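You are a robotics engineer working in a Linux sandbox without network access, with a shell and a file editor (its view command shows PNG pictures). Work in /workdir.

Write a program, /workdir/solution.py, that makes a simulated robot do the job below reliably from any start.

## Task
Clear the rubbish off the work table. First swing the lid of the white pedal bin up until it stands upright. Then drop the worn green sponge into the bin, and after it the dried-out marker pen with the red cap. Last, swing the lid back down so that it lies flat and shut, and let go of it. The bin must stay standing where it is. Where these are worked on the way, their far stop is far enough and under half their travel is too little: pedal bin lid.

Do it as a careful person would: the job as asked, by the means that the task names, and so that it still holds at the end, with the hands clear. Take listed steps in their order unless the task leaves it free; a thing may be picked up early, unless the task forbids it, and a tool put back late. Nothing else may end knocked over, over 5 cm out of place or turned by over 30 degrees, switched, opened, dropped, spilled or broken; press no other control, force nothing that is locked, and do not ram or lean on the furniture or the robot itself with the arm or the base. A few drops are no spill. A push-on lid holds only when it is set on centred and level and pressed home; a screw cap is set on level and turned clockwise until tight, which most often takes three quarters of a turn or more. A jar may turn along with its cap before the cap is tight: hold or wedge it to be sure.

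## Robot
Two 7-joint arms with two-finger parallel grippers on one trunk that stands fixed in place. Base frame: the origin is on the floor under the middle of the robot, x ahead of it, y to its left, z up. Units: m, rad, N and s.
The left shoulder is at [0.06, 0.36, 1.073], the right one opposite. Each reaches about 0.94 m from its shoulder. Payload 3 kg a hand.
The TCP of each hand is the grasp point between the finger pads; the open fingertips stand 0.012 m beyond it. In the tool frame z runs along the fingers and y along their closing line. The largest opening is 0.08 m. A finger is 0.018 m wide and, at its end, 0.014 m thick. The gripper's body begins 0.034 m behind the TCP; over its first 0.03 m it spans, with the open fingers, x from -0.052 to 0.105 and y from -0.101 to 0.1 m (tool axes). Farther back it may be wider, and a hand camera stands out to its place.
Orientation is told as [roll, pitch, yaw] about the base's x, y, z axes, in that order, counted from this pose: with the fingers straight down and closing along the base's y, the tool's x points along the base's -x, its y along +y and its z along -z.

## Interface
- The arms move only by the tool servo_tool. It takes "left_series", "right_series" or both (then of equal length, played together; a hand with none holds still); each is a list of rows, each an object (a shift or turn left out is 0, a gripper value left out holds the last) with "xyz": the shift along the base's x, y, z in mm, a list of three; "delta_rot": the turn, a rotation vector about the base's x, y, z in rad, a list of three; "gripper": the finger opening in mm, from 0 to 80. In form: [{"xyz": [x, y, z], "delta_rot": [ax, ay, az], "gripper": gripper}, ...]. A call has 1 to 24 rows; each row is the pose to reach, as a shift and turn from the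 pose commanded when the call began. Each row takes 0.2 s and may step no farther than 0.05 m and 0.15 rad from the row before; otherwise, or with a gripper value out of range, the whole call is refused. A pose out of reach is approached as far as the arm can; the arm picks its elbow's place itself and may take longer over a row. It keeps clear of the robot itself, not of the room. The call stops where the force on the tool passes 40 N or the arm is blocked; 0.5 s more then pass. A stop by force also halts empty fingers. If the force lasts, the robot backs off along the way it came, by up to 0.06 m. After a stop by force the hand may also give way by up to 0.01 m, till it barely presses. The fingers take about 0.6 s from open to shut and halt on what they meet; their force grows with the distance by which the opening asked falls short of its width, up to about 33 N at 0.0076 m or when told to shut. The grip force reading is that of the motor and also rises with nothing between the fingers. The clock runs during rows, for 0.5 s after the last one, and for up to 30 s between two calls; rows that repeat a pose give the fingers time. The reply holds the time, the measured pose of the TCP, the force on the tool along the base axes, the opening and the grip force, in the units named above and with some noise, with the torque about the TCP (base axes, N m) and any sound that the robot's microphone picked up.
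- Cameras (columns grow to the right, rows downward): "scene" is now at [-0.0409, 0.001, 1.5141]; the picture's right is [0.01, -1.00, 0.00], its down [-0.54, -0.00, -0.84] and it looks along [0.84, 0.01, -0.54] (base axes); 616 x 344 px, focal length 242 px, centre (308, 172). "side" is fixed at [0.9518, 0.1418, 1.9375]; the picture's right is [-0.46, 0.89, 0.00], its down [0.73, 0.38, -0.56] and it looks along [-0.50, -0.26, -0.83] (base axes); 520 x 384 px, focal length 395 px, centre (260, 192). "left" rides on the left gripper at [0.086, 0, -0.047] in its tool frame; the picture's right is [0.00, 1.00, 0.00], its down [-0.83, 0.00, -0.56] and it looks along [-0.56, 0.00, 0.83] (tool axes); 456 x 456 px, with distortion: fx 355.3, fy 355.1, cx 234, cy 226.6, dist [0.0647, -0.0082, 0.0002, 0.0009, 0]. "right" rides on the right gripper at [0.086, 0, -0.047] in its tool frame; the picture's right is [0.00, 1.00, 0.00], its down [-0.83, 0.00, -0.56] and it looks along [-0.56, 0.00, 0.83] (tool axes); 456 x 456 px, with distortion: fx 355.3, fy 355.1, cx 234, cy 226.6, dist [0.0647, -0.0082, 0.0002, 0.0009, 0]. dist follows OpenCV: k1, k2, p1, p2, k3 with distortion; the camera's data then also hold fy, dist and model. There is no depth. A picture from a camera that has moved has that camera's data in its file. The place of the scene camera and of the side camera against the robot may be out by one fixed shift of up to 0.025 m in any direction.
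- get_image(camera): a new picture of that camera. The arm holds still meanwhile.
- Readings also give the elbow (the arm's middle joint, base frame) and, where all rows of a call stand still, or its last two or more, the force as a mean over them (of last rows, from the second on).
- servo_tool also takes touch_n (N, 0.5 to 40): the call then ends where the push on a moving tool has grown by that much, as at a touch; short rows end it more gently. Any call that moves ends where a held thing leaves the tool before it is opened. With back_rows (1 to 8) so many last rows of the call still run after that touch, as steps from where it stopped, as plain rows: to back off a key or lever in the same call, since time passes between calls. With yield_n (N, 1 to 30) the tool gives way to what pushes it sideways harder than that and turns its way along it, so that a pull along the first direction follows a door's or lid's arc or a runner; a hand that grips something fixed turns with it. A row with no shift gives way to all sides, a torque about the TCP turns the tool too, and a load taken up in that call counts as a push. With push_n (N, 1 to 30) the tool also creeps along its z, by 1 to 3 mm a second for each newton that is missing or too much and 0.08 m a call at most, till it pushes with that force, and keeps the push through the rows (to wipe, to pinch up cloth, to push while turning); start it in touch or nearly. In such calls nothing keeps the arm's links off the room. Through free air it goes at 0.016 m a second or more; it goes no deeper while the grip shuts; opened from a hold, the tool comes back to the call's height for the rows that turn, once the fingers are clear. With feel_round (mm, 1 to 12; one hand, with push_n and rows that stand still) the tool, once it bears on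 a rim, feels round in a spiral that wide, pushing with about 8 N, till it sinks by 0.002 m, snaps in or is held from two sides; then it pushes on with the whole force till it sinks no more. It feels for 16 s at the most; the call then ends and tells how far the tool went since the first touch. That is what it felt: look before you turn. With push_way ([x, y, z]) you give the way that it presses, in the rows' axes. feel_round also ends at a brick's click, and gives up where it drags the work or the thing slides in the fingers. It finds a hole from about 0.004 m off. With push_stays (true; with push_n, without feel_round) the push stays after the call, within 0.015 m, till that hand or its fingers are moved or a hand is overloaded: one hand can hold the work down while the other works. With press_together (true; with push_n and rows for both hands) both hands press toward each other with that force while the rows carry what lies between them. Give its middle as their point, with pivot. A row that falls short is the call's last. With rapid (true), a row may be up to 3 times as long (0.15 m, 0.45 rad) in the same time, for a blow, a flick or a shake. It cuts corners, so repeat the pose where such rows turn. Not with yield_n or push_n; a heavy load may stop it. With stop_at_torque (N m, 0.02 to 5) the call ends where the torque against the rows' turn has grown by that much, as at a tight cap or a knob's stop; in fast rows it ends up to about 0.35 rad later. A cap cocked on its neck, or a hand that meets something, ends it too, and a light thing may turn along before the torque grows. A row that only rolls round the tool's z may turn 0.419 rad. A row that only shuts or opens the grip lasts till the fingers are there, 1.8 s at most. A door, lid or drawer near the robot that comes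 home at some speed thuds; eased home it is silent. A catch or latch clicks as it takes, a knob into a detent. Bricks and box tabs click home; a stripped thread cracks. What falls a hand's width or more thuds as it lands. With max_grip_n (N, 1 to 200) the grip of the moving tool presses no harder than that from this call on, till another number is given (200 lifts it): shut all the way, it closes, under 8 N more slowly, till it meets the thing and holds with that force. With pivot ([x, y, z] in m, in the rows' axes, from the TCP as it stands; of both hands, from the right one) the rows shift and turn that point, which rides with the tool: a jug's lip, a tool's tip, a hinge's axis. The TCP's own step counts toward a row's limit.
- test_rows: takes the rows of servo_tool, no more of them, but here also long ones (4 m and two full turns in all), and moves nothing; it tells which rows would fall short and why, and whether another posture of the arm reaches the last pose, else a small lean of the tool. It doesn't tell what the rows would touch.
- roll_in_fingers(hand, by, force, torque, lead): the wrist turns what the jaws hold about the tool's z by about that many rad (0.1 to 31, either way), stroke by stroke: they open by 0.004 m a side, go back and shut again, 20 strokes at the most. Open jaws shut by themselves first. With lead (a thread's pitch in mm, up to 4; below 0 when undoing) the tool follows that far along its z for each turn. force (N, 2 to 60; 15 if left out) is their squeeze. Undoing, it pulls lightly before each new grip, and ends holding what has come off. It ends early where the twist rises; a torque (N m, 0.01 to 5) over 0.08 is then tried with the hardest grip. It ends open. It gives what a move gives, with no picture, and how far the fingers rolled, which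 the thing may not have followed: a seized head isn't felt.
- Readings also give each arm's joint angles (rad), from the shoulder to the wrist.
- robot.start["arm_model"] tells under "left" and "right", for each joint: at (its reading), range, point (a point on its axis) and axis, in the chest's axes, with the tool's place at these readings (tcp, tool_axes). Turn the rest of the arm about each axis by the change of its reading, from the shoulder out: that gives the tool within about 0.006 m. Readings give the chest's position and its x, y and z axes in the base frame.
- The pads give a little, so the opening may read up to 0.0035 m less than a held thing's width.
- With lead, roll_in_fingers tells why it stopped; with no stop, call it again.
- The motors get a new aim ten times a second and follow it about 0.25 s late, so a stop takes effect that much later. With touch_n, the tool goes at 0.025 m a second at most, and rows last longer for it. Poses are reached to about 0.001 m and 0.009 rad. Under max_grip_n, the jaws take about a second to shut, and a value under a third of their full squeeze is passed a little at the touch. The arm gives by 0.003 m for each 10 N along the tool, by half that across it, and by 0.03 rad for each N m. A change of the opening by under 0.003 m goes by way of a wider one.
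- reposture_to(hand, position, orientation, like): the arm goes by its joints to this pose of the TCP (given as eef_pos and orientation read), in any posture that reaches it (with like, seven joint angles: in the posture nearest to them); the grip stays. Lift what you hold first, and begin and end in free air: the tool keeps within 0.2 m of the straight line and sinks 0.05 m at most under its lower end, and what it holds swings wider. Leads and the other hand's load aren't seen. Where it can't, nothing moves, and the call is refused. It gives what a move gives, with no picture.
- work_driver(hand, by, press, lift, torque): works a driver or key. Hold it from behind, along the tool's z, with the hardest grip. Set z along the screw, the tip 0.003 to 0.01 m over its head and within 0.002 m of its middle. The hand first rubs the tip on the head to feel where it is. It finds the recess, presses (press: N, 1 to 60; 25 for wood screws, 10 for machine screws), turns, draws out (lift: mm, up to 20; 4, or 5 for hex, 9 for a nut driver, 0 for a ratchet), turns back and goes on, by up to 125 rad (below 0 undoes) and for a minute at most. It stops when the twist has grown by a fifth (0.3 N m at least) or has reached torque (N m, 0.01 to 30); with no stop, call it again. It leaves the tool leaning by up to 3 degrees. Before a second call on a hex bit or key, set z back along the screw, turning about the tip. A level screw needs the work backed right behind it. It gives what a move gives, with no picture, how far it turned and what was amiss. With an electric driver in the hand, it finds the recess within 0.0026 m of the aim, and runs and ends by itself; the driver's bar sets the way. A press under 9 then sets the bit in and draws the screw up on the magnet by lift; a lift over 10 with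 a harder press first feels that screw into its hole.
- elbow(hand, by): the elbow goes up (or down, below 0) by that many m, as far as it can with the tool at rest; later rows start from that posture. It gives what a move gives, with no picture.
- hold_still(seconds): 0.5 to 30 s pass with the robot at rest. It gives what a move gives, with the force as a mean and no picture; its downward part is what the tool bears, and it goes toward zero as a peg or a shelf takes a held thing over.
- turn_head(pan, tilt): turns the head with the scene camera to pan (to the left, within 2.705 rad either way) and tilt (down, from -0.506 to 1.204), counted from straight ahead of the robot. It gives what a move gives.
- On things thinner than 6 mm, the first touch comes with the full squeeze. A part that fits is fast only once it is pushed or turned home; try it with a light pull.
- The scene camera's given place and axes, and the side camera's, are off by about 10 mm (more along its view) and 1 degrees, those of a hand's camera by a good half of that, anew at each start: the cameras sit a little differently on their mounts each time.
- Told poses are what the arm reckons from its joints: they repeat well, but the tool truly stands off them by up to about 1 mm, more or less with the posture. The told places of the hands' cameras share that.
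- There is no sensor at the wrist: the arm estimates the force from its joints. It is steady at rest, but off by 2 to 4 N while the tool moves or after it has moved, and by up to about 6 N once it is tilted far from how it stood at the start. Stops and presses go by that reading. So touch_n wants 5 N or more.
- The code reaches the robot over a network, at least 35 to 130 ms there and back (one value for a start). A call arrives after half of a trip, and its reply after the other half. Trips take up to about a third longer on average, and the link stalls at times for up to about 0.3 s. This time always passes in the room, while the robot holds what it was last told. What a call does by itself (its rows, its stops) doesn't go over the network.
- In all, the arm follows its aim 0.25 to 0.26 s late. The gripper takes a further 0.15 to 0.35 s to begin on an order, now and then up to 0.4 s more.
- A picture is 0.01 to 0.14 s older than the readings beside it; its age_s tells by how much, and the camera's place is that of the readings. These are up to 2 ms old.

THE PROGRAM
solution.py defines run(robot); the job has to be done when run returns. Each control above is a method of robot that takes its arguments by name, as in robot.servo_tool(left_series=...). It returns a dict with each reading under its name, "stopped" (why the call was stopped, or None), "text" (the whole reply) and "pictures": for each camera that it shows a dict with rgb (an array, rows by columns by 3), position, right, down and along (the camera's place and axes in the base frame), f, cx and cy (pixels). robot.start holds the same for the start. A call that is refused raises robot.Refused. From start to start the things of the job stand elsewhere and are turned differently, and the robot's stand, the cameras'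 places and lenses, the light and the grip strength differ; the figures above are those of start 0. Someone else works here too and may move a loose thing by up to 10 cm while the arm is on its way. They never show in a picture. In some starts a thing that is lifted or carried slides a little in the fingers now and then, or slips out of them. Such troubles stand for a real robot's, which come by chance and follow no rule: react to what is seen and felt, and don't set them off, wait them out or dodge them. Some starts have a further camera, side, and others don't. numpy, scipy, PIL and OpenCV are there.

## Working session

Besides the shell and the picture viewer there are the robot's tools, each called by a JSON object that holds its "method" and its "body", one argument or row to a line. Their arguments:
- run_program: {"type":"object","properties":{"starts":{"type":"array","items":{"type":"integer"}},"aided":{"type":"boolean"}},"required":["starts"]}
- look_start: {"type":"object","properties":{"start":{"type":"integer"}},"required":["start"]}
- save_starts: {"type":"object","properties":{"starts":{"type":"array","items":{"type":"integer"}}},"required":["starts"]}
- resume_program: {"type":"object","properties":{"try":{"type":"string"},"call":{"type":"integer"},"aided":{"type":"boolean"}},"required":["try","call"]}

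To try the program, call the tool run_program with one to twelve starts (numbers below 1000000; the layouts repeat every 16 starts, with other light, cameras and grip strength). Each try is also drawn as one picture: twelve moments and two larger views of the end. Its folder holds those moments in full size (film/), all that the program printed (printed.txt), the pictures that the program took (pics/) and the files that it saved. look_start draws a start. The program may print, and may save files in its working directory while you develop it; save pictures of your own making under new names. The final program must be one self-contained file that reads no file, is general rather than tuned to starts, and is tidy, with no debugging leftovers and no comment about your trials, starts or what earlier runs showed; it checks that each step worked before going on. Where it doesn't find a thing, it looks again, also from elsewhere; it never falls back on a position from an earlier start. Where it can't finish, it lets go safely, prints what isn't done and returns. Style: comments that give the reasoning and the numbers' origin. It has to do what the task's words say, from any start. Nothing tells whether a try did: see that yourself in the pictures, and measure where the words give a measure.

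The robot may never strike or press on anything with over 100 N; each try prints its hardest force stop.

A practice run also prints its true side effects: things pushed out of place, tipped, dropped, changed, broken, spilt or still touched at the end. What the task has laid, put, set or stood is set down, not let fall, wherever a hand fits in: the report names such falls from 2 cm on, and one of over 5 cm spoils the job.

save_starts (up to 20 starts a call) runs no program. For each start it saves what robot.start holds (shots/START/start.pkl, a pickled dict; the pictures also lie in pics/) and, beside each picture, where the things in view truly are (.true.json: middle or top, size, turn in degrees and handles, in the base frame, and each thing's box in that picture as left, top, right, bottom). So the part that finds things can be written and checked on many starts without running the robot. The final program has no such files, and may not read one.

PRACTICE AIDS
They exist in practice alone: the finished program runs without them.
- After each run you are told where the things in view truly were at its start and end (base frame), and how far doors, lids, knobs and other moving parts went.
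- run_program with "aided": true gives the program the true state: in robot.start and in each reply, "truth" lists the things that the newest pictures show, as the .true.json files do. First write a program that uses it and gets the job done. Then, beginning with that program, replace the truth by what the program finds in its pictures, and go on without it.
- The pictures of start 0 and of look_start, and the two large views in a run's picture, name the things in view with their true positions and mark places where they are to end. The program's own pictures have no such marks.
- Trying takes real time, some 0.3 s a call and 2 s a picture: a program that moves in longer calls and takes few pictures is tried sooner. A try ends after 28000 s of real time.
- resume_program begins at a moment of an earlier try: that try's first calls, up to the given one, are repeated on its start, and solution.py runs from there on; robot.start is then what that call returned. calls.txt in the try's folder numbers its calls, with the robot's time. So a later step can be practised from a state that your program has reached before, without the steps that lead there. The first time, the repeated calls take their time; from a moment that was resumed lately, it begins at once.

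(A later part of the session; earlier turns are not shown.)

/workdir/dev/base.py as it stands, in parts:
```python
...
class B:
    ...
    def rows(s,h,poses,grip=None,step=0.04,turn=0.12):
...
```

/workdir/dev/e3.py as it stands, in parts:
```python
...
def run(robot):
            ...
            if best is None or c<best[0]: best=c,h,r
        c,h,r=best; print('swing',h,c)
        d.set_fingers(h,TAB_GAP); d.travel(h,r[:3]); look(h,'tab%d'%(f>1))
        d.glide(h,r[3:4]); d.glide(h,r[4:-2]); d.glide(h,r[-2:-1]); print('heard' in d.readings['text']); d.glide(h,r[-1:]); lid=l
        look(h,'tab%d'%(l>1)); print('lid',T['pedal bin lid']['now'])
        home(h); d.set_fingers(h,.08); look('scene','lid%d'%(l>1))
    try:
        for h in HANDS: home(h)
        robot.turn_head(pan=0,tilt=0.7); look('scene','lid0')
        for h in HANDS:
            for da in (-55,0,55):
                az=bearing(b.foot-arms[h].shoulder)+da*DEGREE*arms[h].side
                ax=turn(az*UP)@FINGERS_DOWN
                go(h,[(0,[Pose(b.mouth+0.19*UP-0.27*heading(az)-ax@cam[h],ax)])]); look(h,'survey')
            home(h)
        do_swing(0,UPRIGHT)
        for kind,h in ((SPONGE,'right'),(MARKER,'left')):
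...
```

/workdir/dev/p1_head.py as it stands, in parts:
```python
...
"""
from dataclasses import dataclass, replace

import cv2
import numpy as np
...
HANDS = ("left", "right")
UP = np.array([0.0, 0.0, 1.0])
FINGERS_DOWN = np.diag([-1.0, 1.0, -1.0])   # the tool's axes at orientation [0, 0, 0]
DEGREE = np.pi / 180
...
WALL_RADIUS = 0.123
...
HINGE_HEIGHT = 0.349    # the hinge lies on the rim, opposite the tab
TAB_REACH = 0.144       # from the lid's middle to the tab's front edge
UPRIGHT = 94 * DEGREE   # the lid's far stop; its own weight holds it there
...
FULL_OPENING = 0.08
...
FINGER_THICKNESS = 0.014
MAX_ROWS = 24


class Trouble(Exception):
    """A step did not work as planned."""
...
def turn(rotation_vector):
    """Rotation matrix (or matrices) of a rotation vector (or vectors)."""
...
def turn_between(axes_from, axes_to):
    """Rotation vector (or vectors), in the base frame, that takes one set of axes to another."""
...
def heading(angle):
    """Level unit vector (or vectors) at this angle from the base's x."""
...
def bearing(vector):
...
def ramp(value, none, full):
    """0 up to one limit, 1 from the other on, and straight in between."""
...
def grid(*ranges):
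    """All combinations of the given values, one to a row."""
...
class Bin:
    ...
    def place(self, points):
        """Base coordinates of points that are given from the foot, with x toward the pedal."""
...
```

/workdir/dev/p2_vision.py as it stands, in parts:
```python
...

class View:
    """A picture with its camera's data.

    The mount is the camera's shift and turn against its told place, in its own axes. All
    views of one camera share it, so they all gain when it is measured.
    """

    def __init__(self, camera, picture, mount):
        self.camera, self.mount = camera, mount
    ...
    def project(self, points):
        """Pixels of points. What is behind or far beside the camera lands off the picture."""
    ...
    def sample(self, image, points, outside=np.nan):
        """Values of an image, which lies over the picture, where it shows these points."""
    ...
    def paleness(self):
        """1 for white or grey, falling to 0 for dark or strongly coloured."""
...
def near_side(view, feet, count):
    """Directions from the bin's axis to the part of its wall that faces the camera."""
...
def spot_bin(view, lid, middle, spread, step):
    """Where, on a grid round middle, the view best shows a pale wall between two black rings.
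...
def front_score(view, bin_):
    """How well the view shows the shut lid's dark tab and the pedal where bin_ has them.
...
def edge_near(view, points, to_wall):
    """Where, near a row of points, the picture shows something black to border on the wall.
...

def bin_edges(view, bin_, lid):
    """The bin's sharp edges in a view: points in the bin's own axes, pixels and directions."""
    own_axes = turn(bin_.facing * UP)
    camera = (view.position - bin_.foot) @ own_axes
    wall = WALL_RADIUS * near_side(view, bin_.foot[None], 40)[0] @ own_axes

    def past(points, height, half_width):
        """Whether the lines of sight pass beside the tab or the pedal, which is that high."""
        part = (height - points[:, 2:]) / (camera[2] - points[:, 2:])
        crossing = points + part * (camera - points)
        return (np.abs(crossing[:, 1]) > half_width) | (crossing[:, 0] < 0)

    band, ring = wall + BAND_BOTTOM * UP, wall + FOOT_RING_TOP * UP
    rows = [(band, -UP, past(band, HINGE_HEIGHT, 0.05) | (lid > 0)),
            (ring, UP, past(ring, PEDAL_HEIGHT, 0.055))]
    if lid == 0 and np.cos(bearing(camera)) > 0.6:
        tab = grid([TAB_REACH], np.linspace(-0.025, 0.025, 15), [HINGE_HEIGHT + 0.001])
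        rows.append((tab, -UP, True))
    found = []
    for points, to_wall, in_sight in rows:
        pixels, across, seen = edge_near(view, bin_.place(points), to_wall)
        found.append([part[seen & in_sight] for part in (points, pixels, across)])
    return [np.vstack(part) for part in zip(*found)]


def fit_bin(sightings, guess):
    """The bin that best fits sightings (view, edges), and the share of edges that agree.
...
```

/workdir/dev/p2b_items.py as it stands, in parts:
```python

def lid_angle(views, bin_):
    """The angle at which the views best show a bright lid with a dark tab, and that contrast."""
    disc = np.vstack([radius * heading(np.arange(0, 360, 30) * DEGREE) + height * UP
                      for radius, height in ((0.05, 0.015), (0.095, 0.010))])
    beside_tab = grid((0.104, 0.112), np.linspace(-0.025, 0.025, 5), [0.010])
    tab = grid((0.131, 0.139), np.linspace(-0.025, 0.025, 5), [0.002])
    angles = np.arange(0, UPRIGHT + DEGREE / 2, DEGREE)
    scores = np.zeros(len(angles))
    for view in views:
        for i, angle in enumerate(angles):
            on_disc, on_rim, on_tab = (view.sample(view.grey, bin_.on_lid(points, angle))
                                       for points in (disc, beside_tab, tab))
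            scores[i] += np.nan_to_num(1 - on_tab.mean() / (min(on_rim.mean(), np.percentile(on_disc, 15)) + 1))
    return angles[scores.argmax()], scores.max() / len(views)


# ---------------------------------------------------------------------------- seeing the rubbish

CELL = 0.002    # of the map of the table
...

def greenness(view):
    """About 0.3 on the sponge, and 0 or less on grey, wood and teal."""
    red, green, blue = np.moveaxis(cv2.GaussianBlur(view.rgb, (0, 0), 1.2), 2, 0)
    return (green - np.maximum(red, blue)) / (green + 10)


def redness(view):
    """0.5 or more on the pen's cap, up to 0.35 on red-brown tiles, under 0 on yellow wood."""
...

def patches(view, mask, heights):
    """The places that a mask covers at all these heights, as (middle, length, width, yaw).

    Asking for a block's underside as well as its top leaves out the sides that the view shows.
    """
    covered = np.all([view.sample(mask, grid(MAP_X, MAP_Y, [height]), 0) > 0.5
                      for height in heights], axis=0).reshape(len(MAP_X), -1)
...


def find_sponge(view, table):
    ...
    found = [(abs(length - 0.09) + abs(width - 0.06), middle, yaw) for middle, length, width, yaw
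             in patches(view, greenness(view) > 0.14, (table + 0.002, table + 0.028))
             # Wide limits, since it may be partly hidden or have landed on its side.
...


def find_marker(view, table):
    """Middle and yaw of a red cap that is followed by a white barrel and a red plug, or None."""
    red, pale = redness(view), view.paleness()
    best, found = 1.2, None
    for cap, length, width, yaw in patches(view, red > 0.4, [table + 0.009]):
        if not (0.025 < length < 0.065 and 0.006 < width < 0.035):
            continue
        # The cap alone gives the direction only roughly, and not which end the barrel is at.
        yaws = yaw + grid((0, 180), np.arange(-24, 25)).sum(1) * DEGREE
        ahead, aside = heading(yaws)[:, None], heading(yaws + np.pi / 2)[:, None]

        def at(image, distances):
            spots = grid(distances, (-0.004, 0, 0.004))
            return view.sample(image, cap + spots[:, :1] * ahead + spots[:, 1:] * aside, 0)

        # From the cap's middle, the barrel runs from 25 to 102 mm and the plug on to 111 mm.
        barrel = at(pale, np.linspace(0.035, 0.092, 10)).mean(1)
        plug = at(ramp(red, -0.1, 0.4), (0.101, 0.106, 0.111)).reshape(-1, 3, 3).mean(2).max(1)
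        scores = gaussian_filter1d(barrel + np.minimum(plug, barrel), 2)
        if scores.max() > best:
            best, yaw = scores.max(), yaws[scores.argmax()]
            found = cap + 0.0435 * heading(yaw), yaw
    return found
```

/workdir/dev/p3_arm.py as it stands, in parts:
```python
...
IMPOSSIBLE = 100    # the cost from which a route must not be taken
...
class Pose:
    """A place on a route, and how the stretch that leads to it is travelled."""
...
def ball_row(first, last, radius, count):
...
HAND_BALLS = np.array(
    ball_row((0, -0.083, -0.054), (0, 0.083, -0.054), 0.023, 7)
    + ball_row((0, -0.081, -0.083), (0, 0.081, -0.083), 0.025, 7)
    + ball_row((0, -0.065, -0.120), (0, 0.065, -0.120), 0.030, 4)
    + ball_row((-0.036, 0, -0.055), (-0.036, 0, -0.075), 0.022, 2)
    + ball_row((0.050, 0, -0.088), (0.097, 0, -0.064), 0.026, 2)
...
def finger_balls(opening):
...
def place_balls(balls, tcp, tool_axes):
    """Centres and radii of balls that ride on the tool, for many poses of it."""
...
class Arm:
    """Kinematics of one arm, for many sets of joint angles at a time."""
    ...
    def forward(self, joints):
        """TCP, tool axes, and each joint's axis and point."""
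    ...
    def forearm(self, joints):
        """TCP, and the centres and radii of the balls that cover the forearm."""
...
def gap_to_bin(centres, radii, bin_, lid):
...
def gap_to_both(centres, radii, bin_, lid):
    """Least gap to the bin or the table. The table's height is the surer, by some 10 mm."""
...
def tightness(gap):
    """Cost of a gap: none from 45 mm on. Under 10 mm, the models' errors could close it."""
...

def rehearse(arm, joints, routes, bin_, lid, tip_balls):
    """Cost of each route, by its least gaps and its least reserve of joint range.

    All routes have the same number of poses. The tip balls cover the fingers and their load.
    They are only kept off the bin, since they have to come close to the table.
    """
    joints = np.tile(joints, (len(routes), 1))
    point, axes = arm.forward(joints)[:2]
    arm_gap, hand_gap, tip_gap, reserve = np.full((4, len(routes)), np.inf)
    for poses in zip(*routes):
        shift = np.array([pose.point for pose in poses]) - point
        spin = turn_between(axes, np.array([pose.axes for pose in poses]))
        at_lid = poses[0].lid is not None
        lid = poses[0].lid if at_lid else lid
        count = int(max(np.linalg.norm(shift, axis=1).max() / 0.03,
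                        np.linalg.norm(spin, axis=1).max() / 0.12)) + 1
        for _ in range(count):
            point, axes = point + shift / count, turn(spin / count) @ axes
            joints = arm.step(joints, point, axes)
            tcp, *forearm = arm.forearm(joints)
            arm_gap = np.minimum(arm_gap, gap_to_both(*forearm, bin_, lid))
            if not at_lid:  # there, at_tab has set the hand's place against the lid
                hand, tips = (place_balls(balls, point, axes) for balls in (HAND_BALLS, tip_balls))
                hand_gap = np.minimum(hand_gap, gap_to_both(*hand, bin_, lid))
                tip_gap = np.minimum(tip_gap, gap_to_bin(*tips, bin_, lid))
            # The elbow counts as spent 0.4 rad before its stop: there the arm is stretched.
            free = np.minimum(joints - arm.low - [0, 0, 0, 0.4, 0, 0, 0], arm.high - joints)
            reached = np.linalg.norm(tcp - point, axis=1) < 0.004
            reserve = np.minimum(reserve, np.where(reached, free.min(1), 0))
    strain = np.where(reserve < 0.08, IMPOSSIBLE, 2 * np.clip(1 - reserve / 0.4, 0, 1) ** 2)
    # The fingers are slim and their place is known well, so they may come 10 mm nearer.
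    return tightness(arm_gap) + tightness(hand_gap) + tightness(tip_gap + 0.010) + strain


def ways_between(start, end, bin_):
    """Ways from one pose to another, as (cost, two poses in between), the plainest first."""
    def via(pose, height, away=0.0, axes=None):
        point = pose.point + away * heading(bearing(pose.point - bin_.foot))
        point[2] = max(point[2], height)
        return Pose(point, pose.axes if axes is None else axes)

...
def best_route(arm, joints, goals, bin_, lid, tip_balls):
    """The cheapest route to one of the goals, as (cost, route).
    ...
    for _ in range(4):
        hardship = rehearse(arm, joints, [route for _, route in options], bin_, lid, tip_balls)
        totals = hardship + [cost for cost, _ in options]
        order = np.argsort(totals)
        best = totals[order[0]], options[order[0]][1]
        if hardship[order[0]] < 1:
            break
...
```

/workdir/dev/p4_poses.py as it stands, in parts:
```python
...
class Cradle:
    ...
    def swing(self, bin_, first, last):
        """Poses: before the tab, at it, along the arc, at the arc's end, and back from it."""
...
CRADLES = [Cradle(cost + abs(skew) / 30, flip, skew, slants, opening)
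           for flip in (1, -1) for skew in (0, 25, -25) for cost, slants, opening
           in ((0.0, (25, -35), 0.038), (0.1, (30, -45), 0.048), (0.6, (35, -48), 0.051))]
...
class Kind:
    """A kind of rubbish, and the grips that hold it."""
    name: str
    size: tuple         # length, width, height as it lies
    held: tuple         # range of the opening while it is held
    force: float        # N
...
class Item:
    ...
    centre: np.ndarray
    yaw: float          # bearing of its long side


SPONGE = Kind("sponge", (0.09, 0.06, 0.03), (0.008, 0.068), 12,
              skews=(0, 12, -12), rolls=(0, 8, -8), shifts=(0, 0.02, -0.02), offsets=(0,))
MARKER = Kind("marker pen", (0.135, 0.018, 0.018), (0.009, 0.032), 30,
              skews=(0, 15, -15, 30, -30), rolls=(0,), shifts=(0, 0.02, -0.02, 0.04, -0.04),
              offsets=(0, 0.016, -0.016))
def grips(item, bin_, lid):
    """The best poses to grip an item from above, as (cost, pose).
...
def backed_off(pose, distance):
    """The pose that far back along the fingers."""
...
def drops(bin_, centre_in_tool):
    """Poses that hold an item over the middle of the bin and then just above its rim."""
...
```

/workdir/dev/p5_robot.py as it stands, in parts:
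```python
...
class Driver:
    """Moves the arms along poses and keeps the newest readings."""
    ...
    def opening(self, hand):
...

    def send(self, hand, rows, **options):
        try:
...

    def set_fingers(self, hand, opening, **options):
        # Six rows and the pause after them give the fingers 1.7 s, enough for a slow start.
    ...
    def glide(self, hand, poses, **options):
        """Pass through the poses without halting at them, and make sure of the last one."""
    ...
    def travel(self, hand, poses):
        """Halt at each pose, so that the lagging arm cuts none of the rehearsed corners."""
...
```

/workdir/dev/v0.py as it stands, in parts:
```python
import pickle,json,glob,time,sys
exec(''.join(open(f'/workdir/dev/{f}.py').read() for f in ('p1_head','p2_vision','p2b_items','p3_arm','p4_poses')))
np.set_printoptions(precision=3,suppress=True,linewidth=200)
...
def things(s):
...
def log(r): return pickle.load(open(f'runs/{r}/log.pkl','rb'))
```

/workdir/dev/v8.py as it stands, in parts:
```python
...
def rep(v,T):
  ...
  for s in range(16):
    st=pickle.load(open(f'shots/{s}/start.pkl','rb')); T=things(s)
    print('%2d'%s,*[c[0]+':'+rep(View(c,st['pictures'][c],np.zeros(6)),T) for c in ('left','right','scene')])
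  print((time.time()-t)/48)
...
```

```bash
cd /workdir; python3 - <<'E'
s=open('dev/p2b_items.py').read()
a=s.index('def lid_angle'); b=s.index('# ------')
s=s[:a]+'''def stands_there(view, bin_, lid):
    """Whether half of the rings' 80 points show an edge within 4 mm of where it should be."""
    points, pixels, across = bin_edges(view, bin_, lid)
    return np.sum(edge_misses(view, bin_.place(points), pixels, across) < 0.004) >= 40


def lies_flat(view, bin_):
    """Whether a close view shows the tab within 3 mm of its place with the lid shut."""
    points = bin_.place(TAB_EDGE)
    pixels, across, seen = edge_near(view, points, -UP)
    return np.mean(seen & (edge_misses(view, points, pixels, across) < 0.003)) > 0.5


def mouth_is_dark(view, bin_):
    """The bin is black inside, while its lid is at least as bright as its wall."""
    mouth = view.sample(view.grey, bin_.mouth + 0.07 * heading(np.arange(0, 360, 15) * DEGREE))
    wall = view.sample(view.grey, bin_.foot + WALL_RADIUS * near_side(view, bin_.foot[None], 9)[0]
                       + 0.25 * UP)
    return np.median(mouth) < 0.65 * np.median(wall)


'''+s[b:]
a=s.index('def find_marker')
s=s[:a]+'''def find_marker(view, table):
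    """Middle and yaw of a red cap that is followed by a white barrel and a red plug, or None."""
    red = redness(view)
    white, reddish = view.paleness() * ramp(red, 0.25, 0.1), ramp(red, -0.1, 0.4)
    # A low limit keeps a cap in glare whole; a high one parts it from the floor behind it.
    caps = [(middle, yaw) for limit in (0.3, 0.4, 0.5)
            for middle, length, width, yaw in patches(view, red > limit, [table + 0.009])
            if 0.030 < length < 0.065 and 0.008 < width < 0.035]
    best, found = 1.2, None     # out of 2
    for cap, rough_yaw in caps:
        # The cap alone gives the direction only roughly, and not which end the barrel is at.
        yaws = rough_yaw + grid((0, 180), np.arange(-24, 25)).sum(1) * DEGREE
        ahead, aside = heading(yaws)[:, None], heading(yaws + np.pi / 2)[:, None]

        def along(image, distances):
            spots = grid(distances, (-0.004, 0, 0.004))
            values = view.sample(image, cap + spots[:, :1] * ahead + spots[:, 1:] * aside, 0)
            return values.reshape(len(yaws), len(distances), 3).mean(2)

        # From the cap's middle, the barrel runs from 25 to 102 mm and the plug on to 111 mm.
        barrel = along(white, np.linspace(0.035, 0.092, 10)).mean(1)
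        plug = along(reddish, (0.101, 0.106, 0.111)).max(1)
        scores = gaussian_filter1d(barrel + np.minimum(plug, barrel), 2)
        if scores.max() > best:
            best, yaw = scores.max(), yaws[scores.argmax()]
            found = cap + 0.0435 * heading(yaw), yaw
    return found


def area_inside(view, mask, bin_):
    """The area that a mask covers on the bin's floor, in a view from above its mouth."""
    spots = grid(*[np.arange(-0.12, 0.12, CELL)] * 2, [0.02])
    spots = spots[np.hypot(spots[:, 0], spots[:, 1]) < 0.12]
    return view.sample(mask, bin_.foot + spots, 0).sum() * CELL ** 2
'''
s=s.replace('greenness(view) > 0.14','is_green(view)').replace('''def greenness(view):
    """About 0.3 on the sponge, and 0 or less on grey, wood and teal."""''','''def is_green(view):
    """Green's lead over the other colours is about 0.3 on the sponge, and 0 on grey or teal."""''').replace("return (green - np.maximum(red, blue)) / (green + 10)","return (green - np.maximum(red, blue)) / (green + 10) > 0.14")
s=s.replace('''def patches(''','''def is_red(view):
    return redness(view) > 0.35


def patches(''')
open('dev/p2b_items.py','w').write(s)

s=open('dev/p2_vision.py').read()
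s=s.replace('''        tab = grid([TAB_REACH], np.linspace(-0.025, 0.025, 15), [HINGE_HEIGHT + 0.001])
        rows.append((tab, -UP, True))''','''        rows.append((TAB_EDGE, -UP, True))''')
s=s.replace('''class View:''','''# Points on the lower front edge of the shut lid's tab, short of its rounded corners.
TAB_EDGE = grid([TAB_REACH], np.linspace(-0.025, 0.025, 15), [HINGE_HEIGHT + 0.001])


class View:''')
s=s.replace('''def bin_edges(''','''def edge_misses(view, points, pixels, across):
    """How far, in m, the points lie beside the edges that were seen at these pixels."""
    in_pixels = np.abs(np.sum((view.project(points) - pixels) * across, 1))
    return in_pixels * np.linalg.norm(points - view.position, axis=1) / view.focal[0]


def bin_edges(''')
open('dev/p2_vision.py','w').write(s)

s=open('dev/p4_poses.py').read()
s=s.replace('''    size: tuple         # length, width, height as it lies
''','''    find: Callable      # its middle and yaw in a view of the table
    colour: Callable    # a mask of the colour that tells it
    coloured: float     # the least area of that colour which counts as a sight of it
    size: tuple         # length, width, height as it lies
''')
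s=s.replace('''SPONGE = Kind("sponge", (0.09, 0.06, 0.03), (0.008, 0.068), 12,
''','''SPONGE = Kind("sponge", find_sponge, is_green, coloured=0.03 ** 2,
              size=(0.09, 0.06, 0.03), held=(0.008, 0.068), force=12,
''').replace('''MARKER = Kind("marker pen", (0.135, 0.018, 0.018), (0.009, 0.032), 30,
''','''MARKER = Kind("marker pen", find_marker, is_red, coloured=0.01 ** 2,
              size=(0.135, 0.018, 0.018), held=(0.009, 0.032), force=30,
''')
s=s.replace('''    yaw: float          # bearing of its long side
''','''    yaw: float          # bearing of its long side

    def lies_like(self, other):
        """The open fingers clear the sponge by 10 mm a side; these limits use up half of it."""
        return (np.linalg.norm(self.centre - other.centre) < 0.005
                and abs(np.sin(self.yaw - other.yaw)) < np.sin(4 * DEGREE))
''')
s+='''

def camera_at(position, yaw, tilt=0.0):
    """The pose that puts the hand's camera there, looking down and ahead along this yaw.

    With the fingers down the camera looks 34 degrees ahead; the tilt lowers its gaze.
    """
    axes = turn(yaw * UP) @ turn([0, tilt, 0]) @ FINGERS_DOWN
    return Pose(position - axes @ CAMERA_IN_TOOL, axes)


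def lookout(bin_, yaw, distance):
    """A pose that looks at the bin along this yaw; from 0.27 m it just fills the picture."""
    return camera_at(bin_.mouth + 0.19 * UP - distance * heading(yaw), yaw)


def peeks(bin_):
    """Poses from which the hand's camera sees the whole of the bin's floor."""
    return [(0.0, [camera_at(bin_.mouth + 0.15 * UP - 0.05 * heading(yaw), yaw, 15 * DEGREE)])
            for yaw in np.arange(-150, 181, 30) * DEGREE]
'''
open('dev/p4_poses.py','w').write(s)

s=open('dev/p1_head.py').read()
s=s.replace('from dataclasses import dataclass, replace\n','from dataclasses import dataclass, replace\nfrom typing import Callable\n')
s=s.replace('MAX_ROWS = 24\n','CAMERA_IN_TOOL = np.array([0.086, 0.0, -0.047])\nMAX_ROWS = 24\n')
open('dev/p1_head.py','w').write(s)

s=open('dev/p3_arm.py').read()
a=s.index('def rehearse'); b=s.index('def ways_between')
s=s[:a]+'''def rehearse(arm, joints, routes, bin_, lid, tip_balls):
    """Cost of each route, by its length, its least gaps and its least reserve of joint range.

    All routes have the same number of poses. The tip balls cover the fingers and their load.
    They are only kept off the bin, since they have to come close to the table.
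    """
    def margins(joints, point, axes, lid):
        tcp, *forearm = arm.forearm(joints)
        # The elbow counts as spent 0.4 rad before its stop: there the arm is stretched.
        free = np.minimum(joints - arm.low - [0, 0, 0, 0.4, 0, 0, 0], arm.high - joints).min(1)
        return np.array([
            gap_to_both(*forearm, bin_, lid),
            gap_to_both(*place_balls(HAND_BALLS, point, axes), bin_, lid),
            # The fingers are slim and their place is known well, so they may come 10 mm nearer.
            gap_to_bin(*place_balls(tip_balls, point, axes), bin_, lid) + 0.010,
            np.where(np.linalg.norm(tcp - point, axis=1) < 0.004, free, -1)])

    joints = np.tile(joints, (len(routes), 1))
    point, axes = arm.forward(joints)[:2]
    # An arm that is in a tight spot already may leave it, as long as it gets no tighter.
    grace = np.maximum([[0.012], [0.012], [0.012], [0.1]] - margins(joints, point, axes, lid), 0)
    least = np.full(grace.shape, np.inf)
    effort = np.zeros(len(routes))
    for poses in zip(*routes):
        shift = np.array([pose.point for pose in poses]) - point
        spin = turn_between(axes, np.array([pose.axes for pose in poses]))
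        distance, angle = np.linalg.norm(shift, axis=1), np.linalg.norm(spin, axis=1)
        effort += 0.5 * distance + 0.15 * angle
        at_lid = poses[0].lid is not None
        lid = poses[0].lid if at_lid else lid
        count = int(max(distance.max() / 0.03, angle.max() / 0.12)) + 1
        for _ in range(count):
            point, axes = point + shift / count, turn(spin / count) @ axes
            joints = arm.step(joints, point, axes)
            now = margins(joints, point, axes, lid) + grace
            if at_lid:  # there, the cradle has set the place of hand and fingers
                now[1:3] = np.inf
            least = np.minimum(least, now)
    strain = np.where(least[3] < 0.08, IMPOSSIBLE, 2 * np.clip(1 - least[3] / 0.4, 0, 1) ** 2)
    return effort, tightness(least[:3]).sum(0) + strain


'''+s[b:]
s=s.replace('"""Cost of each route, by its length, its least gaps and its least reserve of joint range.','"""Each route\'s effort, and its hardship by its least gaps and reserve of joint range.')
s=s.replace('''        hardship = rehearse(arm, joints, [route for _, route in options], bin_, lid, tip_balls)
        totals = hardship + [cost for cost, _ in options]
        order = np.argsort(totals)
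        best = totals[order[0]], options[order[0]][1]
''','''        costs, routes = zip(*options)
        effort, hardship = rehearse(arm, joints, routes, bin_, lid, tip_balls)
        totals = effort + hardship + costs
        order = np.argsort(totals)
        best = totals[order[0]], routes[order[0]]
''')
open('dev/p3_arm.py','w').write(s)

s=open('dev/p5_robot.py').read()
a=s.index('    def send('); b=s.index('    def set_fingers')
s=s[:a]+'''    def order(self, control, **arguments):
        try:
            self.readings = getattr(self.robot, control)(**arguments)
        except self.robot.Refused as refusal:
            raise Trouble(f"{control} was refused: {refusal}") from refusal
        if self.readings["stopped"]:
            raise Trouble(f"{control} was stopped: {self.readings['stopped']}")

    def send(self, hand, rows, **options):
        self.order("servo_tool", **{f"{hand}_series": rows}, **options)

    def reposture(self, hand, joints):
        """Keep the tool's pose, but take the posture that is nearest to these joint angles."""
        self.order("reposture_to", hand=hand, position=self.readings[f"{hand}_eef_pos"],
                   orientation=self.readings[f"{hand}_orientation"], like=joints.tolist())

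'''+s[b:]
open('dev/p5_robot.py','w').write(s)
E
cat > dev/p6_job.py <<'E'


# ---------------------------------------------------------------------------- the job

# The resting posture of either arm: elbow up and fingers down, some 0.28 m ahead of the
# shoulder and 0.2 m above it. From there the hand's camera overlooks its half of the table.
HOME_JOINTS = np.array([-0.24, -0.81, 0.0, 2.26, 0.0, 1.69, -0.24])
HOVER = 0.10    # from there an item is seen whole, and the fingertips are well above it
ATTEMPTS = 5    # for each step


class Job:
    def __init__(self, robot):
        self.robot = robot
        self.driver = Driver(robot)
        self.arms = {hand: Arm(robot.start, hand) for hand in HANDS}
        self.mounts = {camera: np.zeros(6) for camera in ("scene", *HANDS)}
        self.bin = None
        self.sightings = []     # of the bin where it stands now; empty until it is surveyed
        self.lid = 0.0
        self.carrier = None     # the hand that last took up the item at hand

    # ---- looking and moving

    def look(self, camera):
        picture = self.robot.get_image(camera=camera)["pictures"][camera]
        return View(camera, picture, self.mounts[camera])

    def plan(self, hands, goals, load=()):
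        """The hand and the route that reach one of the goals best."""
        options = []
        for hand in hands:
            tips = finger_balls(self.driver.opening(hand)) + list(load)
            options.append((*best_route(self.arms[hand], self.driver.joints(hand), goals,
                                        self.bin, self.lid, tips), hand))
        cost, route, hand = min(options, key=lambda option: option[0])
        if cost >= IMPOSSIBLE:
            raise Trouble("there is no safe route")
        return hand, route

    def go(self, hand, goals, load=()):
        self.driver.travel(hand, self.plan([hand], goals, load)[1])

    def go_home(self, hand):
        tcp, axes = (value[0] for value in self.arms[hand].forward(HOME_JOINTS[None])[:2])
        if np.linalg.norm(self.driver.pose(hand).point - tcp) > 0.02:
            self.go(hand, [(0.0, [Pose(tcp, axes)])])
        # Every round trip leaves the elbow further out, which would use up the joints' range.
        if np.abs(self.driver.joints(hand) - HOME_JOINTS).max() > 0.3:
            self.driver.reposture(hand, HOME_JOINTS)

    def views_round_bin(self, hand, distance, sides):
        """Views from lookouts at these degrees off the line from the shoulder to the bin."""
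        arm = self.arms[hand]
        for degrees in sides:
            yaw = bearing(self.bin.foot - arm.shoulder) + arm.side * degrees * DEGREE
            try:
                route = self.plan([hand], [(0.0, [lookout(self.bin, yaw, distance)])])[1]
            except Trouble:
                continue    # the other lookouts have to do
            self.driver.travel(hand, route)
            yield self.look(hand)

    # ---- the bin

    def glimpse_bin(self):
        """Find the bin with the head's camera, which is good to some 30 mm."""
        for pan in (0.0, 0.5, -0.5):
            self.driver.order("turn_head", pan=pan, tilt=0.7)
            view = self.look("scene")
            # Search all that is in reach, on a table of any usual height.
            foot, _ = spot_bin(view, self.lid, np.array([0.62, 0, 0.72]), (0.24, 0.6, 0.15), 0.015)
            foot, score = spot_bin(view, self.lid, foot, (0.04, 0.04, 0.04), 0.005)
            if score > 0.4:
                rough = Bin(foot, self.bin.facing if self.bin else np.pi)
                self.bin, _ = fit_bin([(view, bin_edges(view, rough, self.lid))], rough)
                return view
        raise Trouble("the bin is not to be seen")

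    def survey_bin(self):
        """Measure the bin from three sides with each hand, which shows up the mounts' errors."""
        for mount in self.mounts.values():
            mount[:] = 0
        views = [self.glimpse_bin()]
        for hand in HANDS:
            self.go_home(hand)
        for hand in HANDS:
            views += self.views_round_bin(hand, 0.27, (-55, 0, 55))
            self.go_home(hand)
        spots = [(view, *spot_bin(view, self.lid, self.bin.foot, (0.06, 0.06, 0.06), 0.005))
                 for view in views]
        spots = [(view, foot) for view, foot, score in spots if score > 0.35]
        if len(spots) < 4:
            raise Trouble("too few views show the bin")
        facing = self.bin.facing
        if self.lid == 0:
            facings = np.arange(0, 360, 2) * DEGREE
            scores = [sum(front_score(view, Bin(foot, facing)) for view, foot in spots)
                      for facing in facings]
            if max(scores) < 0.15:
                raise Trouble("the lid's tab is not to be seen")
            facing = facings[np.argmax(scores)]
        self.refit([(view, bin_edges(view, Bin(foot, facing), self.lid)) for view, foot in spots],
                   Bin(spots[-1][1], facing))

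    def refit(self, sightings, guess):
        self.bin, agreement = fit_bin(sightings, guess)
        self.sightings = sightings if agreement > 0.8 else []
        if not self.sightings:
            raise Trouble("the views of the bin disagree")

    def check_bin(self):
        """See how the lid stands, and survey the bin unless it is known to be where it was.

        The lid's weight lets it rest only shut or upright, so an open mouth means upright.
        """
        if self.sightings:
            view = self.look("scene")
            self.lid = UPRIGHT if mouth_is_dark(view, self.bin) else 0.0
            if stands_there(view, self.bin, self.lid):
                return
        self.survey_bin()

    # ---- the lid

    def swing_lid(self, goal):
        self.check_bin()
        if self.lid == goal:
            return
        swings = [(cradle.cost, cradle.swing(self.bin, self.lid, goal)) for cradle in CRADLES]
        hand, route = self.plan(HANDS, swings)
        cradle = next(cradle for cradle, (_, poses) in zip(CRADLES, swings)
                      if poses[-1] is route[-1])
        self.driver.travel(hand, route[:3])
        if self.lid == 0:
            self.measure_tab(hand)
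        self.lead_tab(hand, cradle, cradle.swing(self.bin, self.lid, goal))
        self.lid = goal
        flat = goal == 0 and lies_flat(self.look(hand), self.bin)
        self.check_lid(hand)
        if self.lid != goal or (goal == 0 and not flat):
            raise Trouble("the lid did not follow")

    def measure_tab(self, hand):
        """Add a level view of the tab. It settles the heights, which views from above don't."""
        view = self.look(hand)
        edges = bin_edges(view, self.bin, 0)
        if len(edges[0]) < 10:
            self.sightings = []
            raise Trouble("the tab is not where it was")
        self.refit(self.sightings + [(view, edges)], self.bin)

    def lead_tab(self, hand, cradle, poses):
        """Slip the wide open fingers round the tab, narrow them, lead it along and let go."""
        before, *arc, after = poses
        try:
            self.driver.travel(hand, [before, arc[0]])
            self.driver.set_fingers(hand, cradle.opening)
            self.driver.glide(hand, arc[1:-1])
            self.driver.glide(hand, arc[-1:])
        except Trouble:
            # Letting go halfway would slam the lid, so it is first led back.
            here = self.driver.pose(hand).point
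            reached = np.argmin([np.linalg.norm(pose.point - here) for pose in arc])
            self.driver.glide(hand, [replace(pose, pace=0.01) for pose in arc[reached::-1]])
            self.driver.set_fingers(hand, FULL_OPENING)
            self.driver.glide(hand, [before])
            raise
        self.driver.set_fingers(hand, FULL_OPENING)
        self.driver.glide(hand, [after])

    def check_lid(self, hand):
        self.go_home(hand)
        self.check_bin()

    # ---- the rubbish

    def table_views(self):
        """Views of the table from the resting hands, and then from round the bin."""
        for hand in HANDS:
            yield self.look(hand)
        for hand in HANDS:
            yield from self.views_round_bin(hand, 0.38, (-75, -35, 40))
            self.go_home(hand)

    def find(self, kind, view):
        found = kind.find(view, self.bin.foot[2])
        return Item(kind, *found) if found else None

    def search(self, kind):
        for view in self.table_views():
            item = self.find(kind, view)
            if item:
                return item
        return None

    def sees_inside(self, hand, kind):
        self.go(hand, peeks(self.bin))
        view = self.look(hand)
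        self.go_home(hand)
        return area_inside(view, kind.colour(view), self.bin) > kind.coloured

    def holds(self, hand, kind):
        return kind.held[0] < self.driver.opening(hand) < kind.held[1]

    def hover_over(self, item):
        """Bring a hand over the item, until a look from there confirms where it lies."""
        hands = HANDS
        for hand in hands:
            self.go_home(hand)
        for _ in range(6):
            goals = [(cost, [backed_off(grip, HOVER), grip])
                     for cost, grip in grips(item, self.bin, self.lid)]
            if not goals:
                raise Trouble(f"the {item.kind.name} lies too close to the bin")
            hand, route = self.plan(hands, goals)
            hands = [hand]
            self.driver.travel(hand, route[:-1])
            seen = self.find(item.kind, self.look(hand))
            if seen is None:
                raise Trouble(f"the {item.kind.name} is no longer there")
            if seen.lies_like(item):
                return hand, replace(route[-1], point=route[-1].point + seen.centre - item.centre), seen
            item = seen
        raise Trouble(f"the {item.kind.name} does not lie still")

    def lower(self, hand, grip):
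        """Go down to a grip. A touch in the last 15 mm is the table or a squashed sponge."""
        try:
            self.driver.glide(hand, [grip], touch_n=15)
        except Trouble:
            if np.linalg.norm(self.driver.pose(hand).point - grip.point) > 0.015:
                self.driver.glide(hand, [backed_off(grip, HOVER)])
                raise

    def throw_away(self, kind):
        self.swing_lid(UPRIGHT)
        # It may have slipped out of the fingers right into the bin.
        if self.carrier and self.sees_inside(self.carrier, kind):
            self.carrier = None
            return
        item = self.search(kind)
        if item is None:
            raise Trouble(f"the {kind.name} is not to be seen")
        hand, grip, item = self.hover_over(item)
        self.lower(hand, grip)
        self.carrier = hand
        self.carry(hand, grip, item)
        # Should it lie hidden in the bin, it is enough that it is nowhere on the table.
        if not self.sees_inside(hand, kind) and self.search(kind):
            raise Trouble(f"the {kind.name} missed the bin")
        self.carrier = None

    def carry(self, hand, grip, item):
        kind, hover = item.kind, replace(backed_off(grip, HOVER), pace=0.02)
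        # The closing fingers bring the item's middle onto their own middle plane.
        centre = (item.centre - grip.point) @ grip.axes * [1, 0, 1]
        length, width, _ = kind.size
        half = heading(item.yaw) @ grip.axes * (length - width) / 2
        load = ball_row(centre - half, centre + half, 0.75 * width, 6)
        self.driver.set_fingers(hand, 0, max_grip_n=kind.force)
        if not self.holds(hand, kind):
            self.driver.set_fingers(hand, FULL_OPENING)
            self.driver.glide(hand, [hover])
            raise Trouble(f"the fingers missed the {kind.name}")
        try:
            self.driver.glide(hand, [hover])
            for pose in self.plan([hand], drops(self.bin, centre), load)[1]:
                self.driver.glide(hand, [pose])
                if not self.holds(hand, kind):
                    raise Trouble(f"the {kind.name} slipped out")
        except Trouble:
            self.driver.order("hold_still", seconds=1.0)    # empty fingers shut meanwhile
            if self.holds(hand, kind):
                self.go(hand, [(0.0, [hover])], load)
                self.lower(hand, grip)
                self.driver.set_fingers(hand, FULL_OPENING)
                self.driver.glide(hand, [hover])
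            raise
        self.driver.set_fingers(hand, FULL_OPENING)

    def withdraw(self):
        """Open the hands and take them home, as far as that is possible."""
        for hand in HANDS if self.bin else ():
            try:
                if self.driver.opening(hand) < FULL_OPENING - 0.004:
                    self.driver.set_fingers(hand, FULL_OPENING)
                self.go_home(hand)
            except Trouble as trouble:
                print(f"The {hand} hand could not withdraw: {trouble}.")


def run(robot):
    job = Job(robot)
    steps = [("open the lid", job.swing_lid, UPRIGHT),
             ("drop the sponge into the bin", job.throw_away, SPONGE),
             ("drop the marker pen into the bin", job.throw_away, MARKER),
             ("shut the lid", job.swing_lid, 0.0)]
    for number, (name, step, argument) in enumerate(steps):
        for _ in range(ATTEMPTS):
            try:
                step(argument)
                break
            except Trouble as trouble:
                print(f"Trying to {name}: {trouble}.")
                job.withdraw()
        else:
            print("Not done:", "; ".join(name for name, _, _ in steps[number:]))
            return
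    print("Done: the sponge and the marker pen are in the bin, and its lid is shut.")
E
cat > dev/mk.sh <<'E'
cd /workdir; cat dev/p1_head.py dev/p2_vision.py dev/p2b_items.py dev/p3_arm.py dev/p4_poses.py dev/p5_robot.py dev/p6_job.py "$@" > solution.py; python3 -c "import solution"; rm -rf __pycache__
E
cat > dev/dbg.py <<'E'


import pickle as _pickle
class _Rec:
    def __init__(s,robot): s._r=robot; s.start=robot.start; s.Refused=robot.Refused; s.log=[('start',{},robot.start)]; s.t=0
    def __getattr__(s,n):
        def f(**k):
            r=getattr(s._r,n)(**k); s.log.append((n,k,r)); s.t=r.get('t',s.t)
            h=[l for l in r['text'].split('\n') if 'heard' in l]
            if h or r['stopped']: print('   [%d t=%.0f]'%(len(s.log)-1,s.t),n,h,r['stopped'])
            return r
        return f
def _wrap(o,n,show=lambda a,r:r):
    g=getattr(o,n) if not isinstance(o,dict) else o[n]
    def f(*a,**k):
        r=g(*a,**k); print('  [%d t=%.0f] %s'%(len(_R.log)-1,_R.t,n),show(a,r)); return r
    if isinstance(o,dict): o[n]=f
    else: setattr(o,n,f)
np.set_printoptions(precision=4,suppress=True,linewidth=200)
G=globals()
_wrap(G,'fit_bin',lambda a,r:(r[0].foot,round(np.degrees(r[0].facing),1),round(r[1],2)))
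_wrap(G,'best_route',lambda a,r:'side %d cost %.2f n%d top %.2f'%(a[0].side,r[0],len(a[2]),max(p.point[2] for p in r[1])) if len(a[2])>1 or r[0]>1.5 else '')
for _n in ('stands_there','lies_flat','mouth_is_dark','area_inside'): _wrap(G,_n)
_wrap(Job,'find',lambda a,r:(a[1].name,a[2].camera,r and (r.centre,round(np.degrees(r.yaw)))))
_wrap(Job,'lead_tab',lambda a,r:a[1:3])
_wrap(Job,'holds',lambda a,r:(r,a[0].driver.opening(a[1])))
_run=run
def run(robot):
    global _R
    _R=_Rec(robot)
    try: _run(_R)
    finally: _pickle.dump(_R.log,open('calls.pkl','wb'))
E
sh dev/mk.sh dev/dbg.py; python3 - <<'E'
import sys; sys.path.insert(0,'/workdir/dev')
from v8 import *
for s in range(16):
    st=pickle.load(open(f'shots/{s}/start.pkl','rb')); T=things(s)
    print('%2d'%s,*[c[0]+':'+rep(View(c,st['pictures'][c],np.zeros(6)),T)[25:] for c in ('left','right','scene')])
E
```

```text
 0 l: M   -3   -7   -1         r: M  -11    3    2         s: M MISS                  
 1 l: M    7    5    0         r: M -                      s: M  -24  -21   -1        
 2 l: M    0   -2   -0         r: M  -14  -17    1         s: M    6    5   -0        
 3 l: M    7   -1   -1         r: M -                      s: M    0    1    1        
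 4 l: M   -2   -3   -2         r: M   -5   -1    0         s: M  -22    8   -2        
 5 l: M   -2   -7   -1         r: M MISS                   s: M    3  -17   -1        
 6 l: M    8  -11    1         r: M MISS                   s: M MISS                  
 7 l: M   -5   -1    1         r: M MISS                   s: M    6  -15    1        
 8 l: M   19    5   -2         r: M MISS                   s: M MISS                  
 9 l: M   -9    4    1         r: M -                      s: M  -32   -2   -1        
10 l: M    3   14    1         r: M MISS                   s: M  -20    2    1        
11 l: M   -8    4    1         r: M    9    3   -1         s: M  -95  -14   16 !!     
12 l: M    3   -6    0         r: M  -11  -17   -0         s: M   -4   14   -0        
13 l: M   -7   -8    1         r: M MISS                   s: M MISS                  
14 l: M   -0   -4   -1         r: M   10    2    0         s: M  -14    9   -1        
15 l: M   -9   -3   -0         r: M -                      s: M    8   -6   -1        
```

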